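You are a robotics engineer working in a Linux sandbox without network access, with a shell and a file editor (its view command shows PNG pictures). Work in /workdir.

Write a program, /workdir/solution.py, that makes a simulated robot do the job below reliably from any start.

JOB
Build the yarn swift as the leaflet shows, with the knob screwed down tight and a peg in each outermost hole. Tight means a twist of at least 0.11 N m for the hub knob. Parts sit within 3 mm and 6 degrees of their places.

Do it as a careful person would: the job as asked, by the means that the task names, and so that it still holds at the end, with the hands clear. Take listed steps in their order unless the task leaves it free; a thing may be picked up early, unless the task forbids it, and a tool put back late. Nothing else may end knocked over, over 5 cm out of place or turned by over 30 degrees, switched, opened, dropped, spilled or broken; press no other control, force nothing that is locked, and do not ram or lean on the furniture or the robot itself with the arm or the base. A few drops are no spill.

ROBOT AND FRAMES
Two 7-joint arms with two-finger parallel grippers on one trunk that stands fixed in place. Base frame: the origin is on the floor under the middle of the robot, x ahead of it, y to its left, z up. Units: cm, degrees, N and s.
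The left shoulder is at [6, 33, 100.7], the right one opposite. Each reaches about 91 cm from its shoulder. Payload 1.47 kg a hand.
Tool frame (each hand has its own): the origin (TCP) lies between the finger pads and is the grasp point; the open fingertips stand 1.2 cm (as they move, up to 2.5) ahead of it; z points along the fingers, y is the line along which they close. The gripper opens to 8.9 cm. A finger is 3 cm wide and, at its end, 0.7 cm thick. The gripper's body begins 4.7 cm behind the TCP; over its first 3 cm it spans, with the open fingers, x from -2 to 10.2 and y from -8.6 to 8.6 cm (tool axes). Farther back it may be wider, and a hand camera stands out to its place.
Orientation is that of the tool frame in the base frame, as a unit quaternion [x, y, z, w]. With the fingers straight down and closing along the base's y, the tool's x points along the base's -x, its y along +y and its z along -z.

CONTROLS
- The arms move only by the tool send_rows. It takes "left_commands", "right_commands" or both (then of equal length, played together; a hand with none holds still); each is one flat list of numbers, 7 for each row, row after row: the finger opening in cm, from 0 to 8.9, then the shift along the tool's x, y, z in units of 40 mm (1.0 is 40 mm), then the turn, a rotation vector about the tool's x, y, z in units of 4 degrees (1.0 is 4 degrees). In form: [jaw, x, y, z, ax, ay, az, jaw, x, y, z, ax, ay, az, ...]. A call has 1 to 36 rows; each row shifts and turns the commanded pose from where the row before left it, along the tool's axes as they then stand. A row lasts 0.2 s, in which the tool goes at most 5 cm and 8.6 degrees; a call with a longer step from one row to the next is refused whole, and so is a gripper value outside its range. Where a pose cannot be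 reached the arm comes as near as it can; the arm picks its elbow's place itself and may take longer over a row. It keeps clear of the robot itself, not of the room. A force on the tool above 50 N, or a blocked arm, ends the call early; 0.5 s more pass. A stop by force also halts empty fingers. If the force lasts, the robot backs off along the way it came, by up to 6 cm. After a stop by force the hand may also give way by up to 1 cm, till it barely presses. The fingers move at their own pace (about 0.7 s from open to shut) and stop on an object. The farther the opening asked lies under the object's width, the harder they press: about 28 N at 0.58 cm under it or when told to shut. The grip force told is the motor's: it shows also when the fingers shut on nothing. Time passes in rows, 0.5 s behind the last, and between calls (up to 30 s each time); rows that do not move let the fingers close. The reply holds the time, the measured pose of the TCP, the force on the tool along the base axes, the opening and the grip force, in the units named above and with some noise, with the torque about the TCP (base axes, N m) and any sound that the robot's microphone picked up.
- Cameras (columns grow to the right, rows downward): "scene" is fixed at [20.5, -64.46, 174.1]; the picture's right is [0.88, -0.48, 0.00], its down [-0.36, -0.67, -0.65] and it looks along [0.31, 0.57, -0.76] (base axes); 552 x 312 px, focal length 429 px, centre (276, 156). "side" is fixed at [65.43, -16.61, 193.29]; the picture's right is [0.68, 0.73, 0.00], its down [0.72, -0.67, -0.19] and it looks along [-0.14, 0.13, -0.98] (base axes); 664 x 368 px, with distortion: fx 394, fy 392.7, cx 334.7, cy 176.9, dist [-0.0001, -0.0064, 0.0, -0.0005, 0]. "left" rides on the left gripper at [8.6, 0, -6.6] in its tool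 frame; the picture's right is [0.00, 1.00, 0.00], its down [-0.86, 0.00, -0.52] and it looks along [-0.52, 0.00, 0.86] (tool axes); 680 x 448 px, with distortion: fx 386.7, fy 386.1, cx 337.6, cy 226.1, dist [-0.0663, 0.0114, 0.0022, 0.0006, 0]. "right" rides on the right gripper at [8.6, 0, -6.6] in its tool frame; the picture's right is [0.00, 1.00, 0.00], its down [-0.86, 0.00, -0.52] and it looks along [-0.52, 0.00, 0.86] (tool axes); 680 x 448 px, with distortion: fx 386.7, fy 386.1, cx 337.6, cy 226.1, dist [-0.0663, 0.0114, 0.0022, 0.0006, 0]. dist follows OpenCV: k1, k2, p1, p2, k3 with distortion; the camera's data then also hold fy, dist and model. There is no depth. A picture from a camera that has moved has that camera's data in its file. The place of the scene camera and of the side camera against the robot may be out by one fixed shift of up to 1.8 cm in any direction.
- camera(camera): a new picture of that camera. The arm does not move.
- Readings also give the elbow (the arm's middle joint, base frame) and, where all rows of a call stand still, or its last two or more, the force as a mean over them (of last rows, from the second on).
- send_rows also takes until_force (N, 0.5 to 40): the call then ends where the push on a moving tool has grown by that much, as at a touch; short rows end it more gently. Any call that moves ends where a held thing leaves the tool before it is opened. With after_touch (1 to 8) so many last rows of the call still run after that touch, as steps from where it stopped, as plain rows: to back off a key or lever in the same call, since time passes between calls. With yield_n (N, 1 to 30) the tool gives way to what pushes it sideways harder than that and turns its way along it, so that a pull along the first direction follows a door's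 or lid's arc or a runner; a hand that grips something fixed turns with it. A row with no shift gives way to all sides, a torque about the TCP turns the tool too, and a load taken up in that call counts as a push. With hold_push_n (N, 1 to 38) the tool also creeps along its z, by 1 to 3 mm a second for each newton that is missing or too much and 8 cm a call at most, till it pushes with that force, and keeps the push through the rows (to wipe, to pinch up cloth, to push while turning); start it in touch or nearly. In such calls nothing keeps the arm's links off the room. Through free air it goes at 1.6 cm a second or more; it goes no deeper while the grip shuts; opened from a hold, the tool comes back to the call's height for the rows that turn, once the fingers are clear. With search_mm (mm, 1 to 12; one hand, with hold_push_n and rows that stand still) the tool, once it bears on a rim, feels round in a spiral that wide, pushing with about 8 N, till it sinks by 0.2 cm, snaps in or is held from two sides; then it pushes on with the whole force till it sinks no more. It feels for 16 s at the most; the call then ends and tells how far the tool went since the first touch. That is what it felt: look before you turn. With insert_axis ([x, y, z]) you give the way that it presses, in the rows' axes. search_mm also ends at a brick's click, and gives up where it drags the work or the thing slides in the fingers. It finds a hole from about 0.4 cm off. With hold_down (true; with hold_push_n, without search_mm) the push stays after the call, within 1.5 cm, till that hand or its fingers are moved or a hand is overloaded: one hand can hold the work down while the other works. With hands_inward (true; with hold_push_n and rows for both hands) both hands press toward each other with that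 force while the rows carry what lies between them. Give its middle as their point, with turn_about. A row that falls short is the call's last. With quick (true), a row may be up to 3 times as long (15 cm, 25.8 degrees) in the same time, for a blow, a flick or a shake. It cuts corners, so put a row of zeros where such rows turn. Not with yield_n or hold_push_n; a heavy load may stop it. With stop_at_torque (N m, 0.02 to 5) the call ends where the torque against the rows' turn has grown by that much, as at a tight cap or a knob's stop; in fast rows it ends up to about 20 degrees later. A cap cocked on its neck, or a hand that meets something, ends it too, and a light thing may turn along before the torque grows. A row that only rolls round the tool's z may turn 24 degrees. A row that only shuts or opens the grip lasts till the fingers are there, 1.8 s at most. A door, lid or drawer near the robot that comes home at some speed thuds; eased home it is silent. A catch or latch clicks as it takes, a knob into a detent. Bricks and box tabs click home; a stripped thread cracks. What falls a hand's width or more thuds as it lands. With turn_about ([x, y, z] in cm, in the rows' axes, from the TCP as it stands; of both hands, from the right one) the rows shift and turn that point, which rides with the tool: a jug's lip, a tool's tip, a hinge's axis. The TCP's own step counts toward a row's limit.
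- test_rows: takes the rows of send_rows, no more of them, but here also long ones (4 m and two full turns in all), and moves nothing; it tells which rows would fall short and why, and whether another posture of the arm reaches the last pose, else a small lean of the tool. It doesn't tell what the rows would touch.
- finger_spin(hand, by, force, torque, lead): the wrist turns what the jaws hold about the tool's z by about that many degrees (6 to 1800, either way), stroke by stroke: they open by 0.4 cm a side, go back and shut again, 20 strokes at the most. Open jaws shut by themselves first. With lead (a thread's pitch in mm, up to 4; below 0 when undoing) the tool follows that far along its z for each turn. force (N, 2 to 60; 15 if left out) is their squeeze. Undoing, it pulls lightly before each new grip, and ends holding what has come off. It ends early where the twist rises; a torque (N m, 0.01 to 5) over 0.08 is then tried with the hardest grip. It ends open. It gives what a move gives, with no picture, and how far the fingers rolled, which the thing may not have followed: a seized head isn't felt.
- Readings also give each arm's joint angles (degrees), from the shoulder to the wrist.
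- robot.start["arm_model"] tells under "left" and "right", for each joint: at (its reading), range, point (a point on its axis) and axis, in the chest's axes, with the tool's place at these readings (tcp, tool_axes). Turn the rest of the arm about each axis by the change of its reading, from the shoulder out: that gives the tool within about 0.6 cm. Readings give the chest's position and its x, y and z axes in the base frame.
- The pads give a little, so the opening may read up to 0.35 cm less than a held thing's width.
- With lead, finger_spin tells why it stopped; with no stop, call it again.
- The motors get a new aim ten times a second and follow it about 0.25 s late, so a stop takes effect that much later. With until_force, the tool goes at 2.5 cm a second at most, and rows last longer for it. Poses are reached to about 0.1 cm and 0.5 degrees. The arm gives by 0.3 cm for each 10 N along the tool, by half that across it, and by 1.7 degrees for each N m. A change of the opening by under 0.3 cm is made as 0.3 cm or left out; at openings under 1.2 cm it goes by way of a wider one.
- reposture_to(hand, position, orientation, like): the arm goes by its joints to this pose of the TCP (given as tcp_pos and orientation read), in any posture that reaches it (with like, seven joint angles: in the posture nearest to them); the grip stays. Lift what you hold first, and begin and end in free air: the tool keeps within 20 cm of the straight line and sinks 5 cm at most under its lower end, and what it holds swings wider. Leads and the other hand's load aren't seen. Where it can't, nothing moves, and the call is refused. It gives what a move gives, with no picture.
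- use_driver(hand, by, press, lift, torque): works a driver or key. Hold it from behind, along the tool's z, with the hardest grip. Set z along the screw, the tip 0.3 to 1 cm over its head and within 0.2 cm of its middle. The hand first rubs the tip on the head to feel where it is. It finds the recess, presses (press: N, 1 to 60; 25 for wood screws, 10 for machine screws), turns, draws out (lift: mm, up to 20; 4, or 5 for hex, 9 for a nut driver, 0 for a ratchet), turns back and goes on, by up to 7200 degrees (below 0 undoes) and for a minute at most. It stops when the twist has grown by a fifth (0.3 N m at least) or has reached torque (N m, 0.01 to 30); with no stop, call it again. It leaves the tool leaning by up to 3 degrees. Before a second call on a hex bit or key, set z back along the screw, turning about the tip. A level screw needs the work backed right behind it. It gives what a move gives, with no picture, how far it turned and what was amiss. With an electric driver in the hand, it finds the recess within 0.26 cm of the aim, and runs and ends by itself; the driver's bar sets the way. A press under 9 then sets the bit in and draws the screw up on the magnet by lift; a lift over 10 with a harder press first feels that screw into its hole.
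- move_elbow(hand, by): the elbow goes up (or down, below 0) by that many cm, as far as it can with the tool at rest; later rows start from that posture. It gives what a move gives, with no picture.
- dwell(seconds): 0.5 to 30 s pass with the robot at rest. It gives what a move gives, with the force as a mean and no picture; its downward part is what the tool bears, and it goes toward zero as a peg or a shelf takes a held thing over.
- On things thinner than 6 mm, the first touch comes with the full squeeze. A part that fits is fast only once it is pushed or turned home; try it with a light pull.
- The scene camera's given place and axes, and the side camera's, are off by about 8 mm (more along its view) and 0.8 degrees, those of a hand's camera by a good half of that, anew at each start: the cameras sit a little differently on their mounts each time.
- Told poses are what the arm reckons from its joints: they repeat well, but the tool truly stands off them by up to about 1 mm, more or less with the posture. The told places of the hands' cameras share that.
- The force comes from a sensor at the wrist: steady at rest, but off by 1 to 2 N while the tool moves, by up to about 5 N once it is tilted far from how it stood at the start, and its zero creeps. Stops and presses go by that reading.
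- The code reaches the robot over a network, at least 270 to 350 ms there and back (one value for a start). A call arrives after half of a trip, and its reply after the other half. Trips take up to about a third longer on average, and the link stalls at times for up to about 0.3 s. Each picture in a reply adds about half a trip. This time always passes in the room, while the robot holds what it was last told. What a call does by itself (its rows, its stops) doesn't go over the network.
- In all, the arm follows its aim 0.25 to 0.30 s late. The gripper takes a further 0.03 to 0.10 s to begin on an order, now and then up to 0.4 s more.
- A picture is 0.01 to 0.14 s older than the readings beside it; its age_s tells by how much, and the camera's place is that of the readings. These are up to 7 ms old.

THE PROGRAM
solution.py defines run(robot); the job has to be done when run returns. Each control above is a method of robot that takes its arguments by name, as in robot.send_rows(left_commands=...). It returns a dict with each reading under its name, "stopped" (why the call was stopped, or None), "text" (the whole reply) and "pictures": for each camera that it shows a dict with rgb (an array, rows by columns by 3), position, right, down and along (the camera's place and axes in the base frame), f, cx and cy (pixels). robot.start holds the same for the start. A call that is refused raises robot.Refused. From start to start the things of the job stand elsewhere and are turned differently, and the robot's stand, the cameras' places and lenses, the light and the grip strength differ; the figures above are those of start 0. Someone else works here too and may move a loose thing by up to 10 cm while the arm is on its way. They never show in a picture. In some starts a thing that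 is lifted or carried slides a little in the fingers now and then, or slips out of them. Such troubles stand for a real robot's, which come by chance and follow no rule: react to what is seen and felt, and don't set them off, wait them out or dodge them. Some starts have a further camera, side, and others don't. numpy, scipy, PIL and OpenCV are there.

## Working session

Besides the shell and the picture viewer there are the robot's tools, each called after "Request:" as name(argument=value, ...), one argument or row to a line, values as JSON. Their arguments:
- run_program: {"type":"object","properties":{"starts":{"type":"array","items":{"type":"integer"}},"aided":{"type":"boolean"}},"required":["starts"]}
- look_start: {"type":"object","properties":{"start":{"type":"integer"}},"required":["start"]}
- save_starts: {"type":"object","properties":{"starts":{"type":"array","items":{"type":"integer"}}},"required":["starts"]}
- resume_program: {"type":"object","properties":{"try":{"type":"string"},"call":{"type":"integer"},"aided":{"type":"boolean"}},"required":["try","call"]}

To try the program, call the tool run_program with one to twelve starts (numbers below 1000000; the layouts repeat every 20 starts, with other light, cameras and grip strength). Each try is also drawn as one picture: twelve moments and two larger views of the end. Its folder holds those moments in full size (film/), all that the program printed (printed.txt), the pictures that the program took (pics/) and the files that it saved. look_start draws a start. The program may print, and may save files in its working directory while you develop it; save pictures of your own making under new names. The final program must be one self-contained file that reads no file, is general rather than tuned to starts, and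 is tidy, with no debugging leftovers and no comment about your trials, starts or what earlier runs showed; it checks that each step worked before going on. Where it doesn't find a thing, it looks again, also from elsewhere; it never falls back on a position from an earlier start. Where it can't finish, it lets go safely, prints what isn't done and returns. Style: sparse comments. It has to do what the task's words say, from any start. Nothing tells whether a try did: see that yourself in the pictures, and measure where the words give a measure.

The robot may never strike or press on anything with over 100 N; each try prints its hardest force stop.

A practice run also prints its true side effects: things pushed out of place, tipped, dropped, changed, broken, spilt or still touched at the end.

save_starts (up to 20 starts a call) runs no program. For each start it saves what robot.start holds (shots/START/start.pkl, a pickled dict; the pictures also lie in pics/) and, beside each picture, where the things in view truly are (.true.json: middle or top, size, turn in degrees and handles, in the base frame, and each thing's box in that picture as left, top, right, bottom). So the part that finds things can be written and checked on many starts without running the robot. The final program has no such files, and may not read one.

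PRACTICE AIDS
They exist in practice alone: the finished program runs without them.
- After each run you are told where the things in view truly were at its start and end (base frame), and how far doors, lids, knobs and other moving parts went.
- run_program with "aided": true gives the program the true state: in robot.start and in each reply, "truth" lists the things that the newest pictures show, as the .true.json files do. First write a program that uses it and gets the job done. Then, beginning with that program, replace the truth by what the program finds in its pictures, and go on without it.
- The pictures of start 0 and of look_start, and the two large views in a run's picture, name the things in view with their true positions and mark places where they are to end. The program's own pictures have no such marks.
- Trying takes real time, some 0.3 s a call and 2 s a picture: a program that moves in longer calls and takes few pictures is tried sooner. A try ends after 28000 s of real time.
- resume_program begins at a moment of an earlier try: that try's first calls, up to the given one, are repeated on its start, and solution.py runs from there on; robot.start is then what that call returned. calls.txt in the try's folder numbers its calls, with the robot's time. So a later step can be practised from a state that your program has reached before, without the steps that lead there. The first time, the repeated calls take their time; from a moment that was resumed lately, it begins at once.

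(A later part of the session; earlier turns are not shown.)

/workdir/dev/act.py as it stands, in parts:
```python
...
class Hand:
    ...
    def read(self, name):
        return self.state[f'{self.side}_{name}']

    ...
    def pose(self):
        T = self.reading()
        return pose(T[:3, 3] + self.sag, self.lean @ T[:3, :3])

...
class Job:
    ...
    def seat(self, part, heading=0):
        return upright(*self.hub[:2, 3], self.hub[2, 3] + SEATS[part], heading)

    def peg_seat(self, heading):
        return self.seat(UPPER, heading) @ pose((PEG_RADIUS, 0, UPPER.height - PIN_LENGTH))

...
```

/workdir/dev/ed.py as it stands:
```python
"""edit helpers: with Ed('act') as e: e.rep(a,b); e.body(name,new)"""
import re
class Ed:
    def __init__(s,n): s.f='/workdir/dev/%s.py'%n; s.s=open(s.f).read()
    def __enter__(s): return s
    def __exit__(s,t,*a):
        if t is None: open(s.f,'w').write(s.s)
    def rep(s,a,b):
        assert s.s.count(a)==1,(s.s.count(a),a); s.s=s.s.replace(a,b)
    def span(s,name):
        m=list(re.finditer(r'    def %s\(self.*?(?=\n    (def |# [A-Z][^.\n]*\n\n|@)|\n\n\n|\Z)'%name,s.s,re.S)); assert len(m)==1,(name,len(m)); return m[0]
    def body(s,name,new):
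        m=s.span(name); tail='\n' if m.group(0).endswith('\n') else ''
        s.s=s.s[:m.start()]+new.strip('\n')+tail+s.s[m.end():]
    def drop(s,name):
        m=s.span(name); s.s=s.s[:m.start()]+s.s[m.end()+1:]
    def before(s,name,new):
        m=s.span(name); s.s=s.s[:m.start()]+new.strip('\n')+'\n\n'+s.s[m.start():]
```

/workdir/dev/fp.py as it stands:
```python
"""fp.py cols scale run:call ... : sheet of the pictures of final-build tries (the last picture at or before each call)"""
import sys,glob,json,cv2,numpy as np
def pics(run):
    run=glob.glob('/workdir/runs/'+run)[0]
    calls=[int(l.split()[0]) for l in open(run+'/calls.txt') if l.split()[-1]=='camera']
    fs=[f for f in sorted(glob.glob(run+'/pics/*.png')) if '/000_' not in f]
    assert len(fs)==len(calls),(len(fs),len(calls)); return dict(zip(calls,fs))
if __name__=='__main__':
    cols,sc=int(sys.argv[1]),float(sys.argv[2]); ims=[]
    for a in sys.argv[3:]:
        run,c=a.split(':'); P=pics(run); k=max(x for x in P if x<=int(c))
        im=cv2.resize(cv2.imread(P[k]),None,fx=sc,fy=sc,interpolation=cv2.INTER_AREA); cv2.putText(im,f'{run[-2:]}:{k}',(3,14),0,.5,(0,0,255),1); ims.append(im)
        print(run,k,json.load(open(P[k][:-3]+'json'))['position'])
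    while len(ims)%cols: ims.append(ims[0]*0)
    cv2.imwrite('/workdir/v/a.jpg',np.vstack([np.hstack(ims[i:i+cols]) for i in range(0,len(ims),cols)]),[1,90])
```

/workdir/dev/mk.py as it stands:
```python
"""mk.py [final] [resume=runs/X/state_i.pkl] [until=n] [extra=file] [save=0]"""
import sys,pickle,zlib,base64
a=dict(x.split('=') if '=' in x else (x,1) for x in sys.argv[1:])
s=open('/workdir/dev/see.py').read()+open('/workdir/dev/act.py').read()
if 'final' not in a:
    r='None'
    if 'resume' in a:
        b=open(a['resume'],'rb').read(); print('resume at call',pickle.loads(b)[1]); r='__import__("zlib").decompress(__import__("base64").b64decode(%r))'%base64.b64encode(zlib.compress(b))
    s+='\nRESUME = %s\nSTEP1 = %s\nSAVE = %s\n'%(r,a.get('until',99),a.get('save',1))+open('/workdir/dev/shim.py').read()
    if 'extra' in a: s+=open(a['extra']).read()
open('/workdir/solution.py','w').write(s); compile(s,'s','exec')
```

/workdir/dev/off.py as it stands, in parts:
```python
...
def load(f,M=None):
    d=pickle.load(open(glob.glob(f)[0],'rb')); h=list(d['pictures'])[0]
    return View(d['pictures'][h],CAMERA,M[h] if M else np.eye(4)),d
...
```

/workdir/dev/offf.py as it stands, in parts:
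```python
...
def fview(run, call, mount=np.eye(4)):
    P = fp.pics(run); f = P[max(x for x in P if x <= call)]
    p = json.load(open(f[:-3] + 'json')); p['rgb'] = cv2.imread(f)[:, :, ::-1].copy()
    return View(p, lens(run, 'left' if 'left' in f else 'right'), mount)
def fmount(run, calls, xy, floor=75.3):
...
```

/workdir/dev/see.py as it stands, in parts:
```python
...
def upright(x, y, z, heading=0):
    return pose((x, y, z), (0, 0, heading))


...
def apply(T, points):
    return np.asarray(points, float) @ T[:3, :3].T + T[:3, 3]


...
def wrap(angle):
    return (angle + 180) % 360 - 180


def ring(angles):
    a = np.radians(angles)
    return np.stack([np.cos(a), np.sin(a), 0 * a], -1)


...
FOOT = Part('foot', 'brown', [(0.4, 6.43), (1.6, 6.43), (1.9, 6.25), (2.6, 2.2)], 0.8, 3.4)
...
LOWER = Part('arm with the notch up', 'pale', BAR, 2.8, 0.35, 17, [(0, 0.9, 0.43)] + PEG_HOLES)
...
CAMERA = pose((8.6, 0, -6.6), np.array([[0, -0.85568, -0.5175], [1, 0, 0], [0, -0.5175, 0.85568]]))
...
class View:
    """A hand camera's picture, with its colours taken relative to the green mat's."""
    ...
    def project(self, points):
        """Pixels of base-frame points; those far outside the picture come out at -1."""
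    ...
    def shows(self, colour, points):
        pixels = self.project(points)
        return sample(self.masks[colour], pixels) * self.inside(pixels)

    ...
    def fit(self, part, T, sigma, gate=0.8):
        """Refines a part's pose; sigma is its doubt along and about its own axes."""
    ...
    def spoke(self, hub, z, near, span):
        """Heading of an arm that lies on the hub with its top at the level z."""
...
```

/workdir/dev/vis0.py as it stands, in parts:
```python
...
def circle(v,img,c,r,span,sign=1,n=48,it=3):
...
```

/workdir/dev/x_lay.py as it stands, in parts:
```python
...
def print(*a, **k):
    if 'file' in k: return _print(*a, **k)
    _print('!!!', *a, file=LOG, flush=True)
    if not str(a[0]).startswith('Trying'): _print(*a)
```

```bash
cd /workdir; python dev/fp.py 4 0.55 055_start102:249 055_start102:263 055_start102:266 055_start102:277 055_start127:252 055_start127:263 055_start127:266 055_start127:283 055_start135:182 055_start135:184 055_start135:193 055_start135:199 055_start102:341 055_start127:355 055_start133:366 055_start135:416 | cut -c1-60; awk '$1>=257 && $1<=280{printf "%s:%s(%s) ", $1, substr($4,1,4),$2}' runs/055_start102/calls.txt
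```

```text
055_start102 249 [37.73, 4.1, 121.32]
055_start102 263 [55.61, 7.1, 100.62]
055_start102 266 [52.74, -25.9, 94.95]
055_start102 277 [38.44, 4.06, 121.34]
055_start127 252 [42.07, 7.51, 121.25]
055_start127 263 [55.62, -3.86, 100.62]
055_start127 266 [59.23, -21.56, 94.93]
055_start127 283 [41.71, 7.85, 120.93]
055_start135 182 [58.33, 29.0, 87.74]
055_start135 184 [52.04, 0.85, 95.29]
055_start135 193 [47.63, 3.26, 121.38]
055_start135 199 [54.17, 1.44, 120.97]
055_start102 341 [37.95, 3.88, 121.33]
055_start127 355 [42.16, 7.78, 121.33]
055_start133 361 [44.01, -3.32, 121.33]
055_start135 411 [47.93, 3.28, 121.45]
257:send(666.0) 258:send(669.4) 259:send(670.9) 260:send(672.8) 261:came(673.2) 262:send(677.6) 263:came(678.0) 264:send(683.2) 265:came(683.6) 266:came(684.1) 267:send(685.9) 268:came(686.3) 269:send(693.3) 270:came(693.7) 271:send(695.7) 272:send(697.6) 273:send(699.9) 274:repo(701.5) 275:send(702.9) 276:send(707.8) 277:came(708.2) 278:send(710.7) 279:came(711.1) 280:send(712.7) 
```

View /workdir/v/a.jpg

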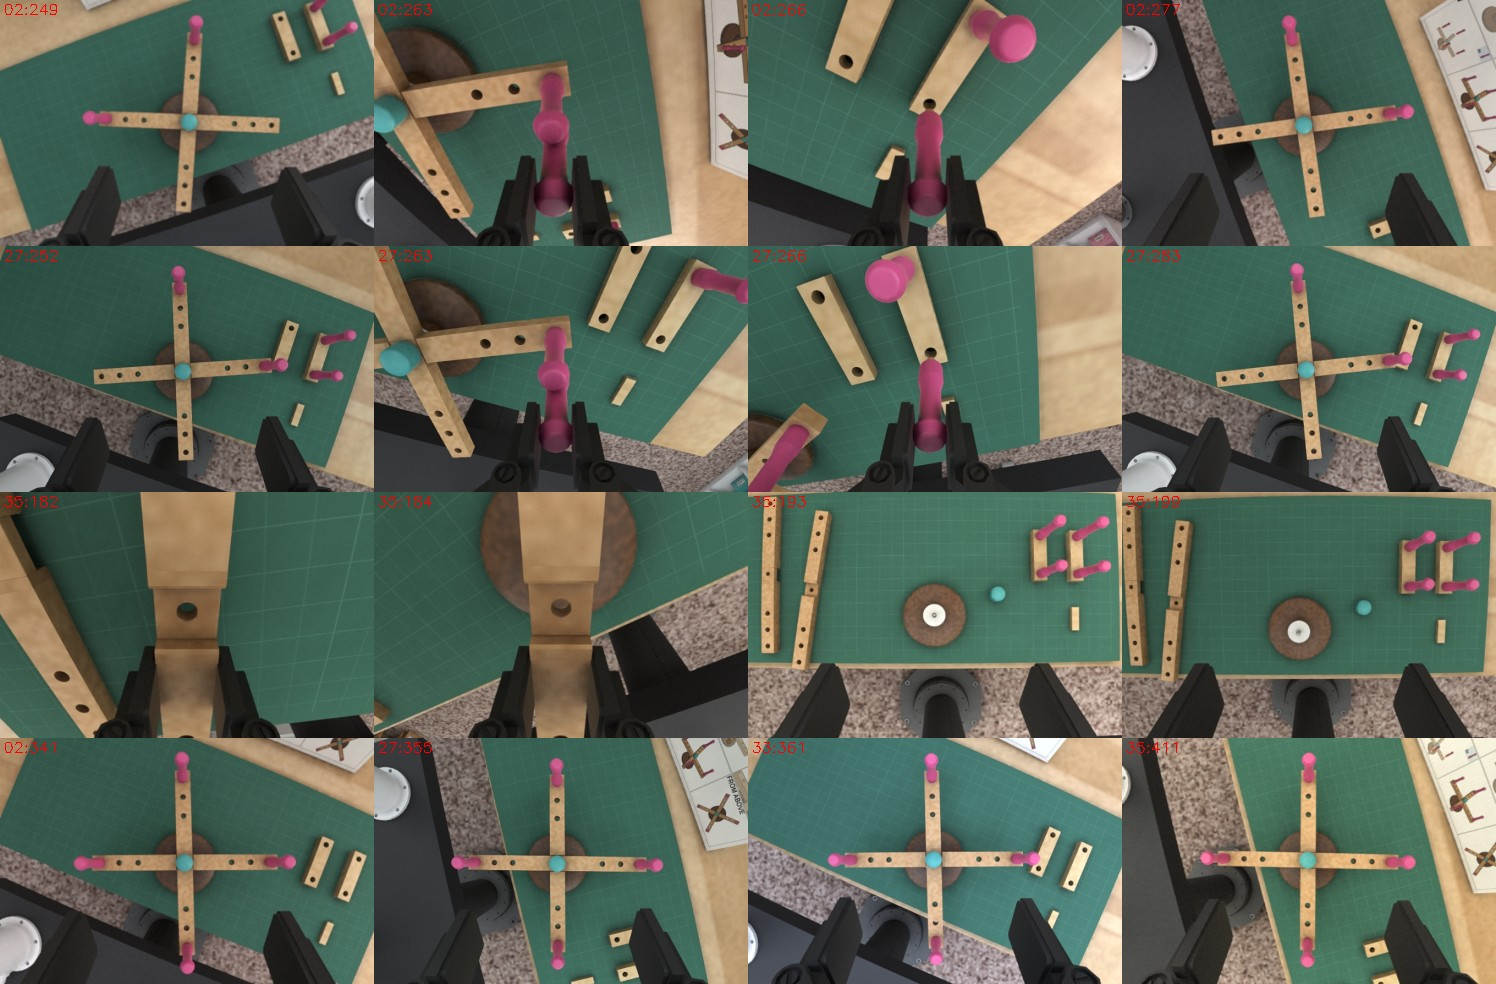

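```bash
cd /workdir; cat dev/offf.py; ls shots | tr '\n' ' '
```

```text
"""offline views of final-build tries (needs shots/N/start.pkl)"""
from off import *
import fp, functools
DOWN = pose(turn=(180,0,0))
@functools.cache
def lens(run, side):
    s = pickle.load(open('/workdir/shots/%s/start.pkl' % run.split('start')[1], 'rb'))
    R = pose(s[side + '_tcp_pos'], Rotation.from_quat(s[side + '_orientation']).as_matrix())
    told = inv(R) @ camera_of(s['pictures'][side])
    return CAMERA @ pose((0, 0, (told[2, 3] - CAMERA[2, 3]) / CAMERA[2, 2]))
def fview(run, call, mount=np.eye(4)):
    P = fp.pics(run); f = P[max(x for x in P if x <= call)]
    p = json.load(open(f[:-3] + 'json')); p['rgb'] = cv2.imread(f)[:, :, ::-1].copy()
    return View(p, lens(run, 'left' if 'left' in f else 'right'), mount)
def fmount(run, calls, xy, floor=75.3):
    views = [fview(run, c) for c in calls]; foot = upright(*xy, floor)
    def scatter(x): return np.ravel([apply(v.told @ pose(x[:3], x[3:6]), p) for v, p in zip(views, seen)] - np.r_[x[6:], floor])
    for _ in range(3):
        seen = [(inv(v.camera) @ v.fit(FOOT, foot, (2, 2, 2, .05, .05, .05), 1.5).pose)[:3, 3] for v in views]
        x, miss = solve(scatter, [.3, .3, .8] + [.5] * 3 + [999] * 2, .04 ** -2); foot = upright(*x[6:], floor)
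        for v in views: v.camera = v.told @ pose(x[:3], x[3:6])
    print('mount', x, miss.std()); return pose(x[:3], x[3:6]), foot
0 1 10 11 12 13 14 15 16 17 18 19 2 3 4 5 6 7 72 8 80 86 9 
```

Request:
save_starts(
  starts=[102,127],
)

```text
shots/102: start.pkl, pics/000_scene.true.json, pics/000_right.true.json, pics/000_left.true.json, pics/000_side.true.json
shots/127: start.pkl, pics/000_scene.true.json, pics/000_right.true.json, pics/000_left.true.json, pics/000_side.true.json
```

```bash
cd /workdir/dev; cat > /tmp/a.py <<'E'
import sys; sys.path.insert(0,'/workdir/dev')
from offf import *
np.set_printoptions(precision=2,suppress=True,linewidth=200)
for run,xy,calls in (('055_start102',(38.1,4.1),(240,249,277)),('055_start127',(42.2,7.7),(243,252,283))):
    P=fp.pics(run); print({k:v[-9:-4] for k,v in P.items() if k<75})
    ks=[k for k in P if k>12 and k<75]
    M={}
    for side in ('right','left'):
        c=[k for k in ks if side in P[k]]
        # six consecutive calibration views
        for i in range(len(c)-5):
            if c[i+5]-c[i]==10: c=c[i:i+6]; break
        print(side,c); M[side]=fmount(run,c,xy)
    for c in calls:
        side='left' if 'left' in P[c] else 'right'; v=fview(run,c,M[side][0]); hub=M[side][1]
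        a=v.spoke(hub,75.3+7.0,0,90)
        collar=0.7*ring(np.arange(0,360,30))+(0,0,2.6)
        print(run,c,side,'cross',a,[(round(wrap(a+90*k)),round(float(v.shows('pink',apply(upright(*hub[:2,3],75.3+5.2,a+90*k)@pose((15.5,0,0.3)),collar)).mean()),2)) for k in range(4)])
        if side=='left':
            im=cv2.imread(P[c]); m=np.dstack([v.masks['pink']*255]*3).astype('u1')
            for k in range(4):
                for p in v.project(apply(upright(*hub[:2,3],80.5,a+90*k)@pose((15.5,0,0.3)),collar)): cv2.circle(m,tuple(np.int32(p)),0,(0,0,255),-1)
            cv2.imwrite('/workdir/v/%s.png'%run[-3:],np.hstack([im,m]))
cv2.imwrite('/workdir/v/a.png',np.vstack([cv2.imread('/workdir/v/%s.png'%s) for s in ('102','127')]))
E
python /tmp/a.py
```

```text
{12: '_left', 14: '_left', 19: 'right', 21: 'right', 23: 'right', 25: 'right', 27: 'right', 38: 'right', 40: 'right', 42: 'right', 44: 'right', 46: 'right', 48: 'right', 50: 'right', 58: '_left', 60: '_left', 62: '_left', 64: '_left', 66: '_left', 68: '_left', 70: '_left'}
right [38, 40, 42, 44, 46, 48]
mount [ 0.36 -0.1   0.56 -0.07 -0.03  0.27 37.94  3.86] 0.018244768393436573
left [58, 60, 62, 64, 66, 68]
mount [-0.52 -0.1  -0.64 -0.16 -0.54 -0.06 38.05  4.14] 0.01907104402503889
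055_start102 240 right cross 59.5 [(60, 1.0), (150, 0.0), (-120, 0.0), (-30, 1.0)]
055_start102 249 left cross -22.5 [(-22, 1.0), (68, 0.76), (158, 0.0), (-112, 0.0)]
055_start102 277 right cross 78.0 [(78, 1.0), (168, 0.0), (-102, 0.0), (-12, 1.0)]
{12: '_left', 14: '_left', 19: 'right', 21: 'right', 23: 'right', 25: 'right', 27: 'right', 38: 'right', 40: 'right', 42: 'right', 44: 'right', 46: 'right', 48: 'right', 50: 'right', 58: '_left', 60: '_left', 62: '_left', 64: '_left', 66: '_left', 68: '_left', 70: '_left'}
right [38, 40, 42, 44, 46, 48]
mount [ 0.08 -0.24 -1.17  0.24  0.48  0.44 42.79  8.37] 0.031067130525017042
left [58, 60, 62, 64, 66, 68]
mount [-0.01 -0.12 -0.71  0.01  0.2   0.08 42.78  8.28] 0.012182142488839214
055_start127 243 left cross 33.0 [(33, 0.83), (123, 0.0), (-147, 0.0), (-57, 0.48)]
055_start127 252 right cross 22.0 [(22, 0.83), (112, 0.0), (-158, 0.0), (-68, 0.7)]
055_start127 283 right cross 25.5 [(26, 0.83), (116, 0.0), (-154, 0.0), (-64, 0.62)]
```

View /workdir/v/a.png

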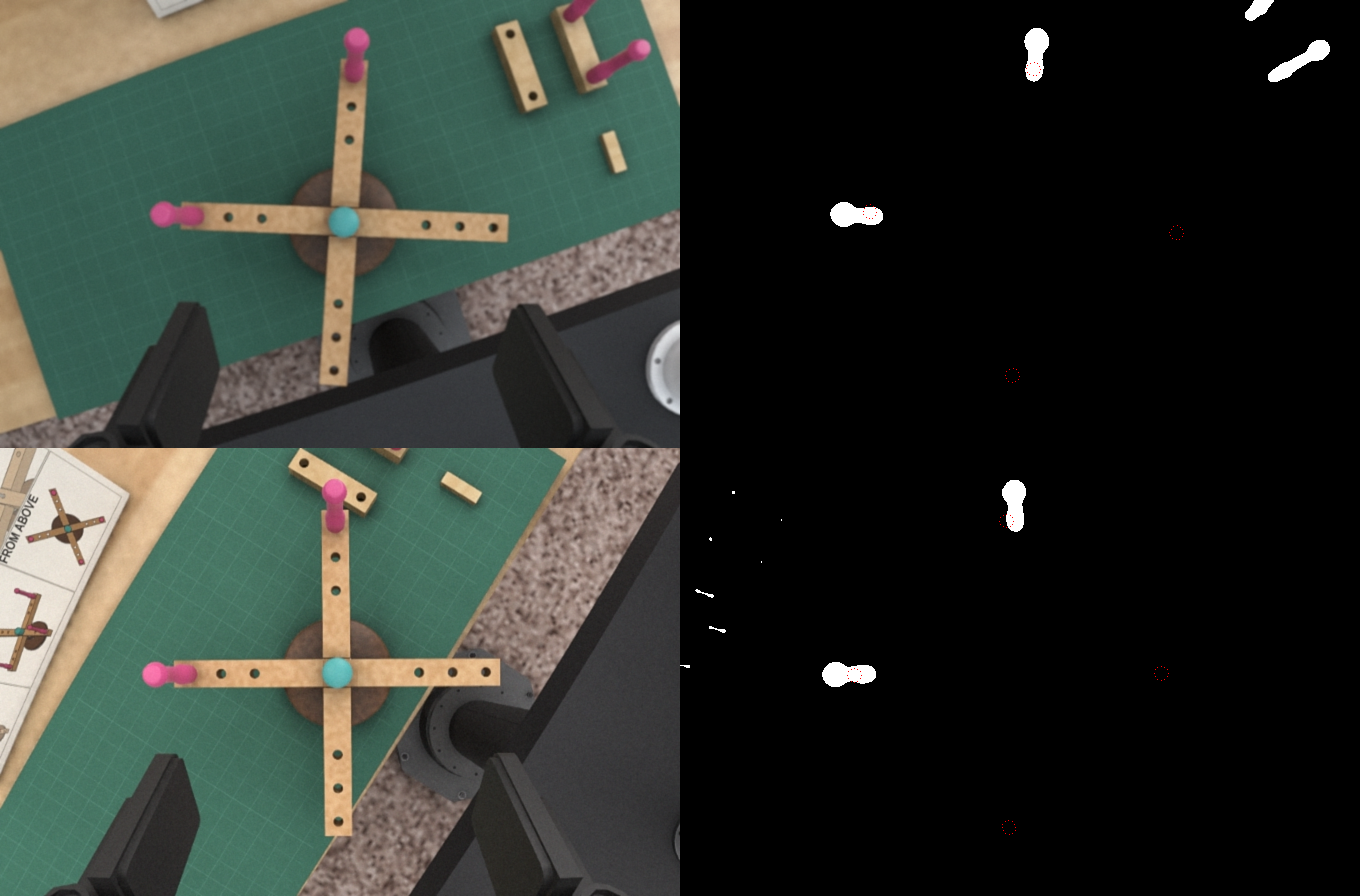

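```bash
cd /workdir/dev; cat > /tmp/b.py <<'E'
import sys; sys.path.insert(0,'/workdir/dev')
from offf import *
np.set_printoptions(precision=2,suppress=True,linewidth=200)
collar=0.7*ring(np.arange(0,360,30))+(0,0,2.6)
for run,xy,calls in (('055_start102',(38.1,4.1),(240,249,277)),('055_start127',(42.2,7.7),(243,252,283))):
    P=fp.pics(run); M={'right':fmount(run,[38,40,42,44,46,48],xy),'left':fmount(run,[58,60,62,64,66,68],xy)}
    for c in calls:
        side='left' if 'left' in P[c] else 'right'; v=fview(run,c,M[side][0])
        hub=v.fit(FOOT,upright(*xy,75.3),(1,1,.07,.05,.05,.05)).pose
        cov=lambda a: round(float(v.shows('pink',apply(upright(*hub[:2,3],hub[2,3]+5.2,a)@pose((15.5,0,0.3)),collar)).mean()),2)
        a=v.spoke(hub,hub[2,3]+7.0,0,90); b=v.spoke(hub,hub[2,3]+7.0,a+90,8)
        print(run[-3:],c,side,hub[:3,3],'a',a,'b',b,'ref a',[cov(a+90*k) for k in range(4)],'ref b',[cov(b+90*k-90) for k in range(4)],'own',[cov(x) for x in (a,b,a+180,b+180)])
E
python /tmp/b.py | grep -v mount
```

```text
102 240 right [37.91  3.94 75.28] a -31.0 b 59.5 ref a [1.0, 1.0, 0.0, 0.0] ref b [1.0, 1.0, 0.0, 0.0] own [1.0, 1.0, 0.0, 0.0]
102 249 left [38.07  4.08 75.28] a -22.5 b 69.0 ref a [1.0, 0.75, 0.0, 0.0] ref b [0.75, 1.0, 0.0, 0.0] own [1.0, 1.0, 0.0, 0.0]
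102 277 right [37.87  3.99 75.3 ] a -12.0 b 78.5 ref a [1.0, 1.0, 0.0, 0.0] ref b [1.0, 1.0, 0.0, 0.0] own [1.0, 1.0, 0.0, 0.0]
127 243 left [42.09  7.61 75.28] a 33.0 b 123.0 ref a [1.0, 0.0, 0.0, 1.0] ref b [1.0, 0.0, 0.0, 1.0] own [1.0, 0.0, 0.0, 1.0]
127 252 right [42.16  7.72 75.29] a -66.5 b 22.0 ref a [1.0, 0.82, 0.0, 0.0] ref b [0.72, 1.0, 0.0, 0.0] own [1.0, 1.0, 0.0, 0.0]
127 283 right [42.16  7.77 75.29] a -63.5 b 25.5 ref a [1.0, 0.98, 0.0, 0.0] ref b [0.88, 1.0, 0.0, 0.0] own [1.0, 1.0, 0.0, 0.0]
```

```bash
cd /workdir/dev; cat > /tmp/c.py <<'E'
import sys; sys.path.insert(0,'/workdir/dev')
from offf import *
np.set_printoptions(precision=2,suppress=True,linewidth=200)
collar=0.7*ring(np.arange(0,360,30))+(0,0,2.6)
for run,xy,c,a0 in (('055_start102',(38.1,4.1),249,(-22.5,69)),('055_start127',(42.2,7.7),252,(-66.5,22))):
    P=fp.pics(run); side='left' if 'left' in P[c] else 'right'; M=fmount(run,[38,40,42,44,46,48] if side=='right' else [58,60,62,64,66,68],xy)
    v=fview(run,c,M[0]); hub=v.fit(FOOT,upright(*xy,75.3),(1,1,.07,.05,.05,.05)).pose
    cov=lambda a: round(float(v.shows('pink',apply(upright(*hub[:2,3],hub[2,3]+5.2,a)@pose((15.5,0,0.3)),collar)).mean()),2)
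    for base in a0:
        for d in range(-6,7):
            a=v.spoke(hub,hub[2,3]+7.0,base+d,90); cv=[cov(a+90*k) for k in range(4)]
            if sorted(cv)[2]<0.7: print(run[-3:],'guess',base+d,'->',a,cv)
E
python /tmp/c.py | grep -v mount; cat off.py | head -12
```

```text
102 guess -19.5 -> 70.0 [0.87, 0.0, 0.0, 0.58]
102 guess -18.5 -> 70.5 [0.74, 0.0, 0.0, 0.52]
102 guess -17.5 -> 69.5 [1.0, 0.0, 0.0, 0.6]
102 guess 65 -> -23.0 [0.96, 0.63, 0.0, 0.0]
102 guess 66 -> -24.0 [0.73, 0.47, 0.0, 0.0]
102 guess 67 -> -23.0 [0.96, 0.63, 0.0, 0.0]
127 guess -69.5 -> -159.5 [0.0, 0.46, 0.72, 0.0]
127 guess -68.5 -> -158.5 [0.0, 0.58, 0.99, 0.0]
127 guess 25 -> 114.5 [0.0, 0.0, 0.96, 0.62]
127 guess 26 -> 114.5 [0.0, 0.0, 0.96, 0.62]
import sys,pickle,glob,json,time; sys.path.insert(0,'/workdir/dev')
from see import *
np.set_printoptions(precision=2,suppress=True,linewidth=170)
def mount(x): return inv(CAMERA)@pose(CAMERA[:3,3]+x[:3],Rotation.from_rotvec(x[3:],degrees=True).as_matrix()@CAMERA[:3,:3])
M2={'left':mount(np.array([0,.037,-.189, -.16,-.151,.289])),'right':mount(np.array([.192,.249,0, .077,0,.156]))}
def load(f,M=None):
    d=pickle.load(open(glob.glob(f)[0],'rb')); h=list(d['pictures'])[0]
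    return View(d['pictures'][h],CAMERA,M[h] if M else np.eye(4)),d
def draw(v,fits,scale=.75):
    im=np.ascontiguousarray((v.image*[70,105,90]*1.1).clip(0,255).astype(np.uint8)[:,:,::-1])
    for part,T in fits:
        g=np.stack(np.meshgrid(np.arange(680.),np.arange(448.)),-1).reshape(-1,2)[::3]
```

```bash
cd /workdir; cp dev/act.py old/act_v7.py; cp dev/see.py old/see_v7.py
python - <<'E'
import sys; sys.path.insert(0,'dev')
from ed import Ed
with Ed('see') as e:
    e.rep("headings = near + np.arange(-span, span, 0.5)","headings = near + np.arange(-span - 6, span + 6, 0.5)")
    e.rep("match.sum(axis=(1, 2)), 3).argmax()]","match.sum(axis=(1, 2)), 3, mode='constant').argmax()]")
with Ed('act') as e:
    e.rep('''    def see_cross(self, view, span):
        self.cross = view.spoke(self.hub, self.seat(LOWER)[2, 3] + LOWER.height, self.cross, span)
''','''    def arm_heading(self, view, quarter, span):
        return view.spoke(self.hub, self.seat(LOWER)[2, 3] + LOWER.height, self.cross + 90 * quarter, span)

    def see_cross(self, view, span):
        self.cross = self.arm_heading(view, 0, span)
''')
    e.rep("apply(self.peg_seat(self.cross + 90 * k), collar)).mean() > 0.5}","apply(self.peg_seat(self.arm_heading(view, k, 4)), collar)).mean() > 0.5}")
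E
cat > /tmp/d.py <<'E'
import sys; sys.path.insert(0,'/workdir/dev')
from off import *
import fp, multiprocessing as mp
collar=0.7*ring(np.arange(0,360,30))+(0,0,2.6)
old={}; exec(open('/workdir/old/see_v7.py').read(),old)
def one(run):
    out=[]
    for c,f in fp.pics(run).items():
        p=json.load(open(f[:-3]+'json'))
        if c<200 or p['along'][2]>-0.998 or p['position'][2]<119: continue
        p['rgb']=cv2.imread(f)[:,:,::-1].copy(); v=View(p,CAMERA,np.eye(4))
        if v.shows('teal',np.array([[*p['position'][:2],85.0]])+ring(np.arange(0,360,45))*.5).mean()<.3: continue
        hub=v.fit(FOOT,upright(*p['position'][:2],75.3),(1,1,.07,.05,.05,.05),1.5).pose; z=hub[2,3]+7
        cov=lambda a: float(v.shows('pink',apply(upright(*hub[:2,3],hub[2,3]+5.2,a)@pose((15.5,0,0.3)),collar)).mean())
        a0=v.spoke(hub,z,0,90); O=[];N=[]
        for g in [a0+q+d for q in (0,90) for d in range(-6,7)]:
            a=old['View'].spoke(v,hub,z,g,90); O.append(sorted(cov(a+90*k) for k in range(4)))
            a=v.spoke(hub,z,g,90); N.append(sorted(cov(v.spoke(hub,z,a+90*k,4)) for k in range(4)))
        out.append((run,c,np.array(O),np.array(N)))
    return out
runs=[r.split('/')[-1] for r in sorted(glob.glob('/workdir/runs/046_*')+glob.glob('/workdir/runs/055_*'))]
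with mp.Pool(4) as P: R=sum(P.map(one,runs),[])
print(len(R),'pictures')
for name,i in (('old',2),('new',3)):
    A=np.vstack([r[i] for r in R]); peg=np.vstack([np.broadcast_to(np.median(r[3],axis=0)>.5,r[3].shape) for r in R])
    print(name,'pegged: min %.2f, under 0.5: %d of %d;'%(A[peg].min(),(A[peg]<=.5).sum(),peg.sum()),'free: max %.2f'%A[~peg].max())
print([(r[0][-3:],r[1],int((np.median(r[3],axis=0)>.5).sum())) for r in R if r[0][-3:] in ('t90','102','127')])
E
OMP_NUM_THREADS=1 OPENBLAS_NUM_THREADS=1 timeout 500 python /tmp/d.py
```

```text
162 pictures
old pegged: min 0.42, under 0.5: 87 of 9568; free: max 0.00
new pegged: min 0.81, under 0.5: 0 of 9568; free: max 0.00
[('t90', 223, 0), ('t90', 244, 1), ('t90', 269, 2), ('t90', 275, 2), ('t90', 298, 3), ('t90', 304, 2), ('t90', 327, 3), ('t90', 334, 3), ('t90', 336, 3), ('t90', 356, 3), ('t90', 396, 4), ('102', 219, 1), ('102', 240, 2), ('102', 249, 2), ('102', 277, 2), ('102', 279, 2), ('102', 312, 3), ('102', 318, 3), ('102', 341, 4), ('127', 219, 1), ('127', 243, 2), ('127', 252, 2), ('127', 283, 2), ('127', 285, 2), ('127', 305, 2), ('127', 329, 3), ('127', 336, 3), ('127', 355, 4)]
```

```bash
cd /workdir; python dev/mk.py final; cp solution.py old/final_v8.py; diff old/final_v7.py old/final_v8.py
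```

```text
381c381
<         headings = near + np.arange(-span, span, 0.5)
---
>         headings = near + np.arange(-span - 6, span + 6, 0.5)
386c386
<         return headings[ndimage.gaussian_filter1d(match.sum(axis=(1, 2)), 3).argmax()]
---
>         return headings[ndimage.gaussian_filter1d(match.sum(axis=(1, 2)), 3, mode='constant').argmax()]
1079a1080,1082
>     def arm_heading(self, view, quarter, span):
>         return view.spoke(self.hub, self.seat(LOWER)[2, 3] + LOWER.height, self.cross + 90 * quarter, span)
> 
1081c1084
<         self.cross = view.spoke(self.hub, self.seat(LOWER)[2, 3] + LOWER.height, self.cross, span)
---
>         self.cross = self.arm_heading(view, 0, span)
1107c1110
<                        and view.shows('pink', apply(self.peg_seat(self.cross + 90 * k), collar)).mean() > 0.5}
---
>                        and view.shows('pink', apply(self.peg_seat(self.arm_heading(view, k, 4)), collar)).mean() > 0.5}
```

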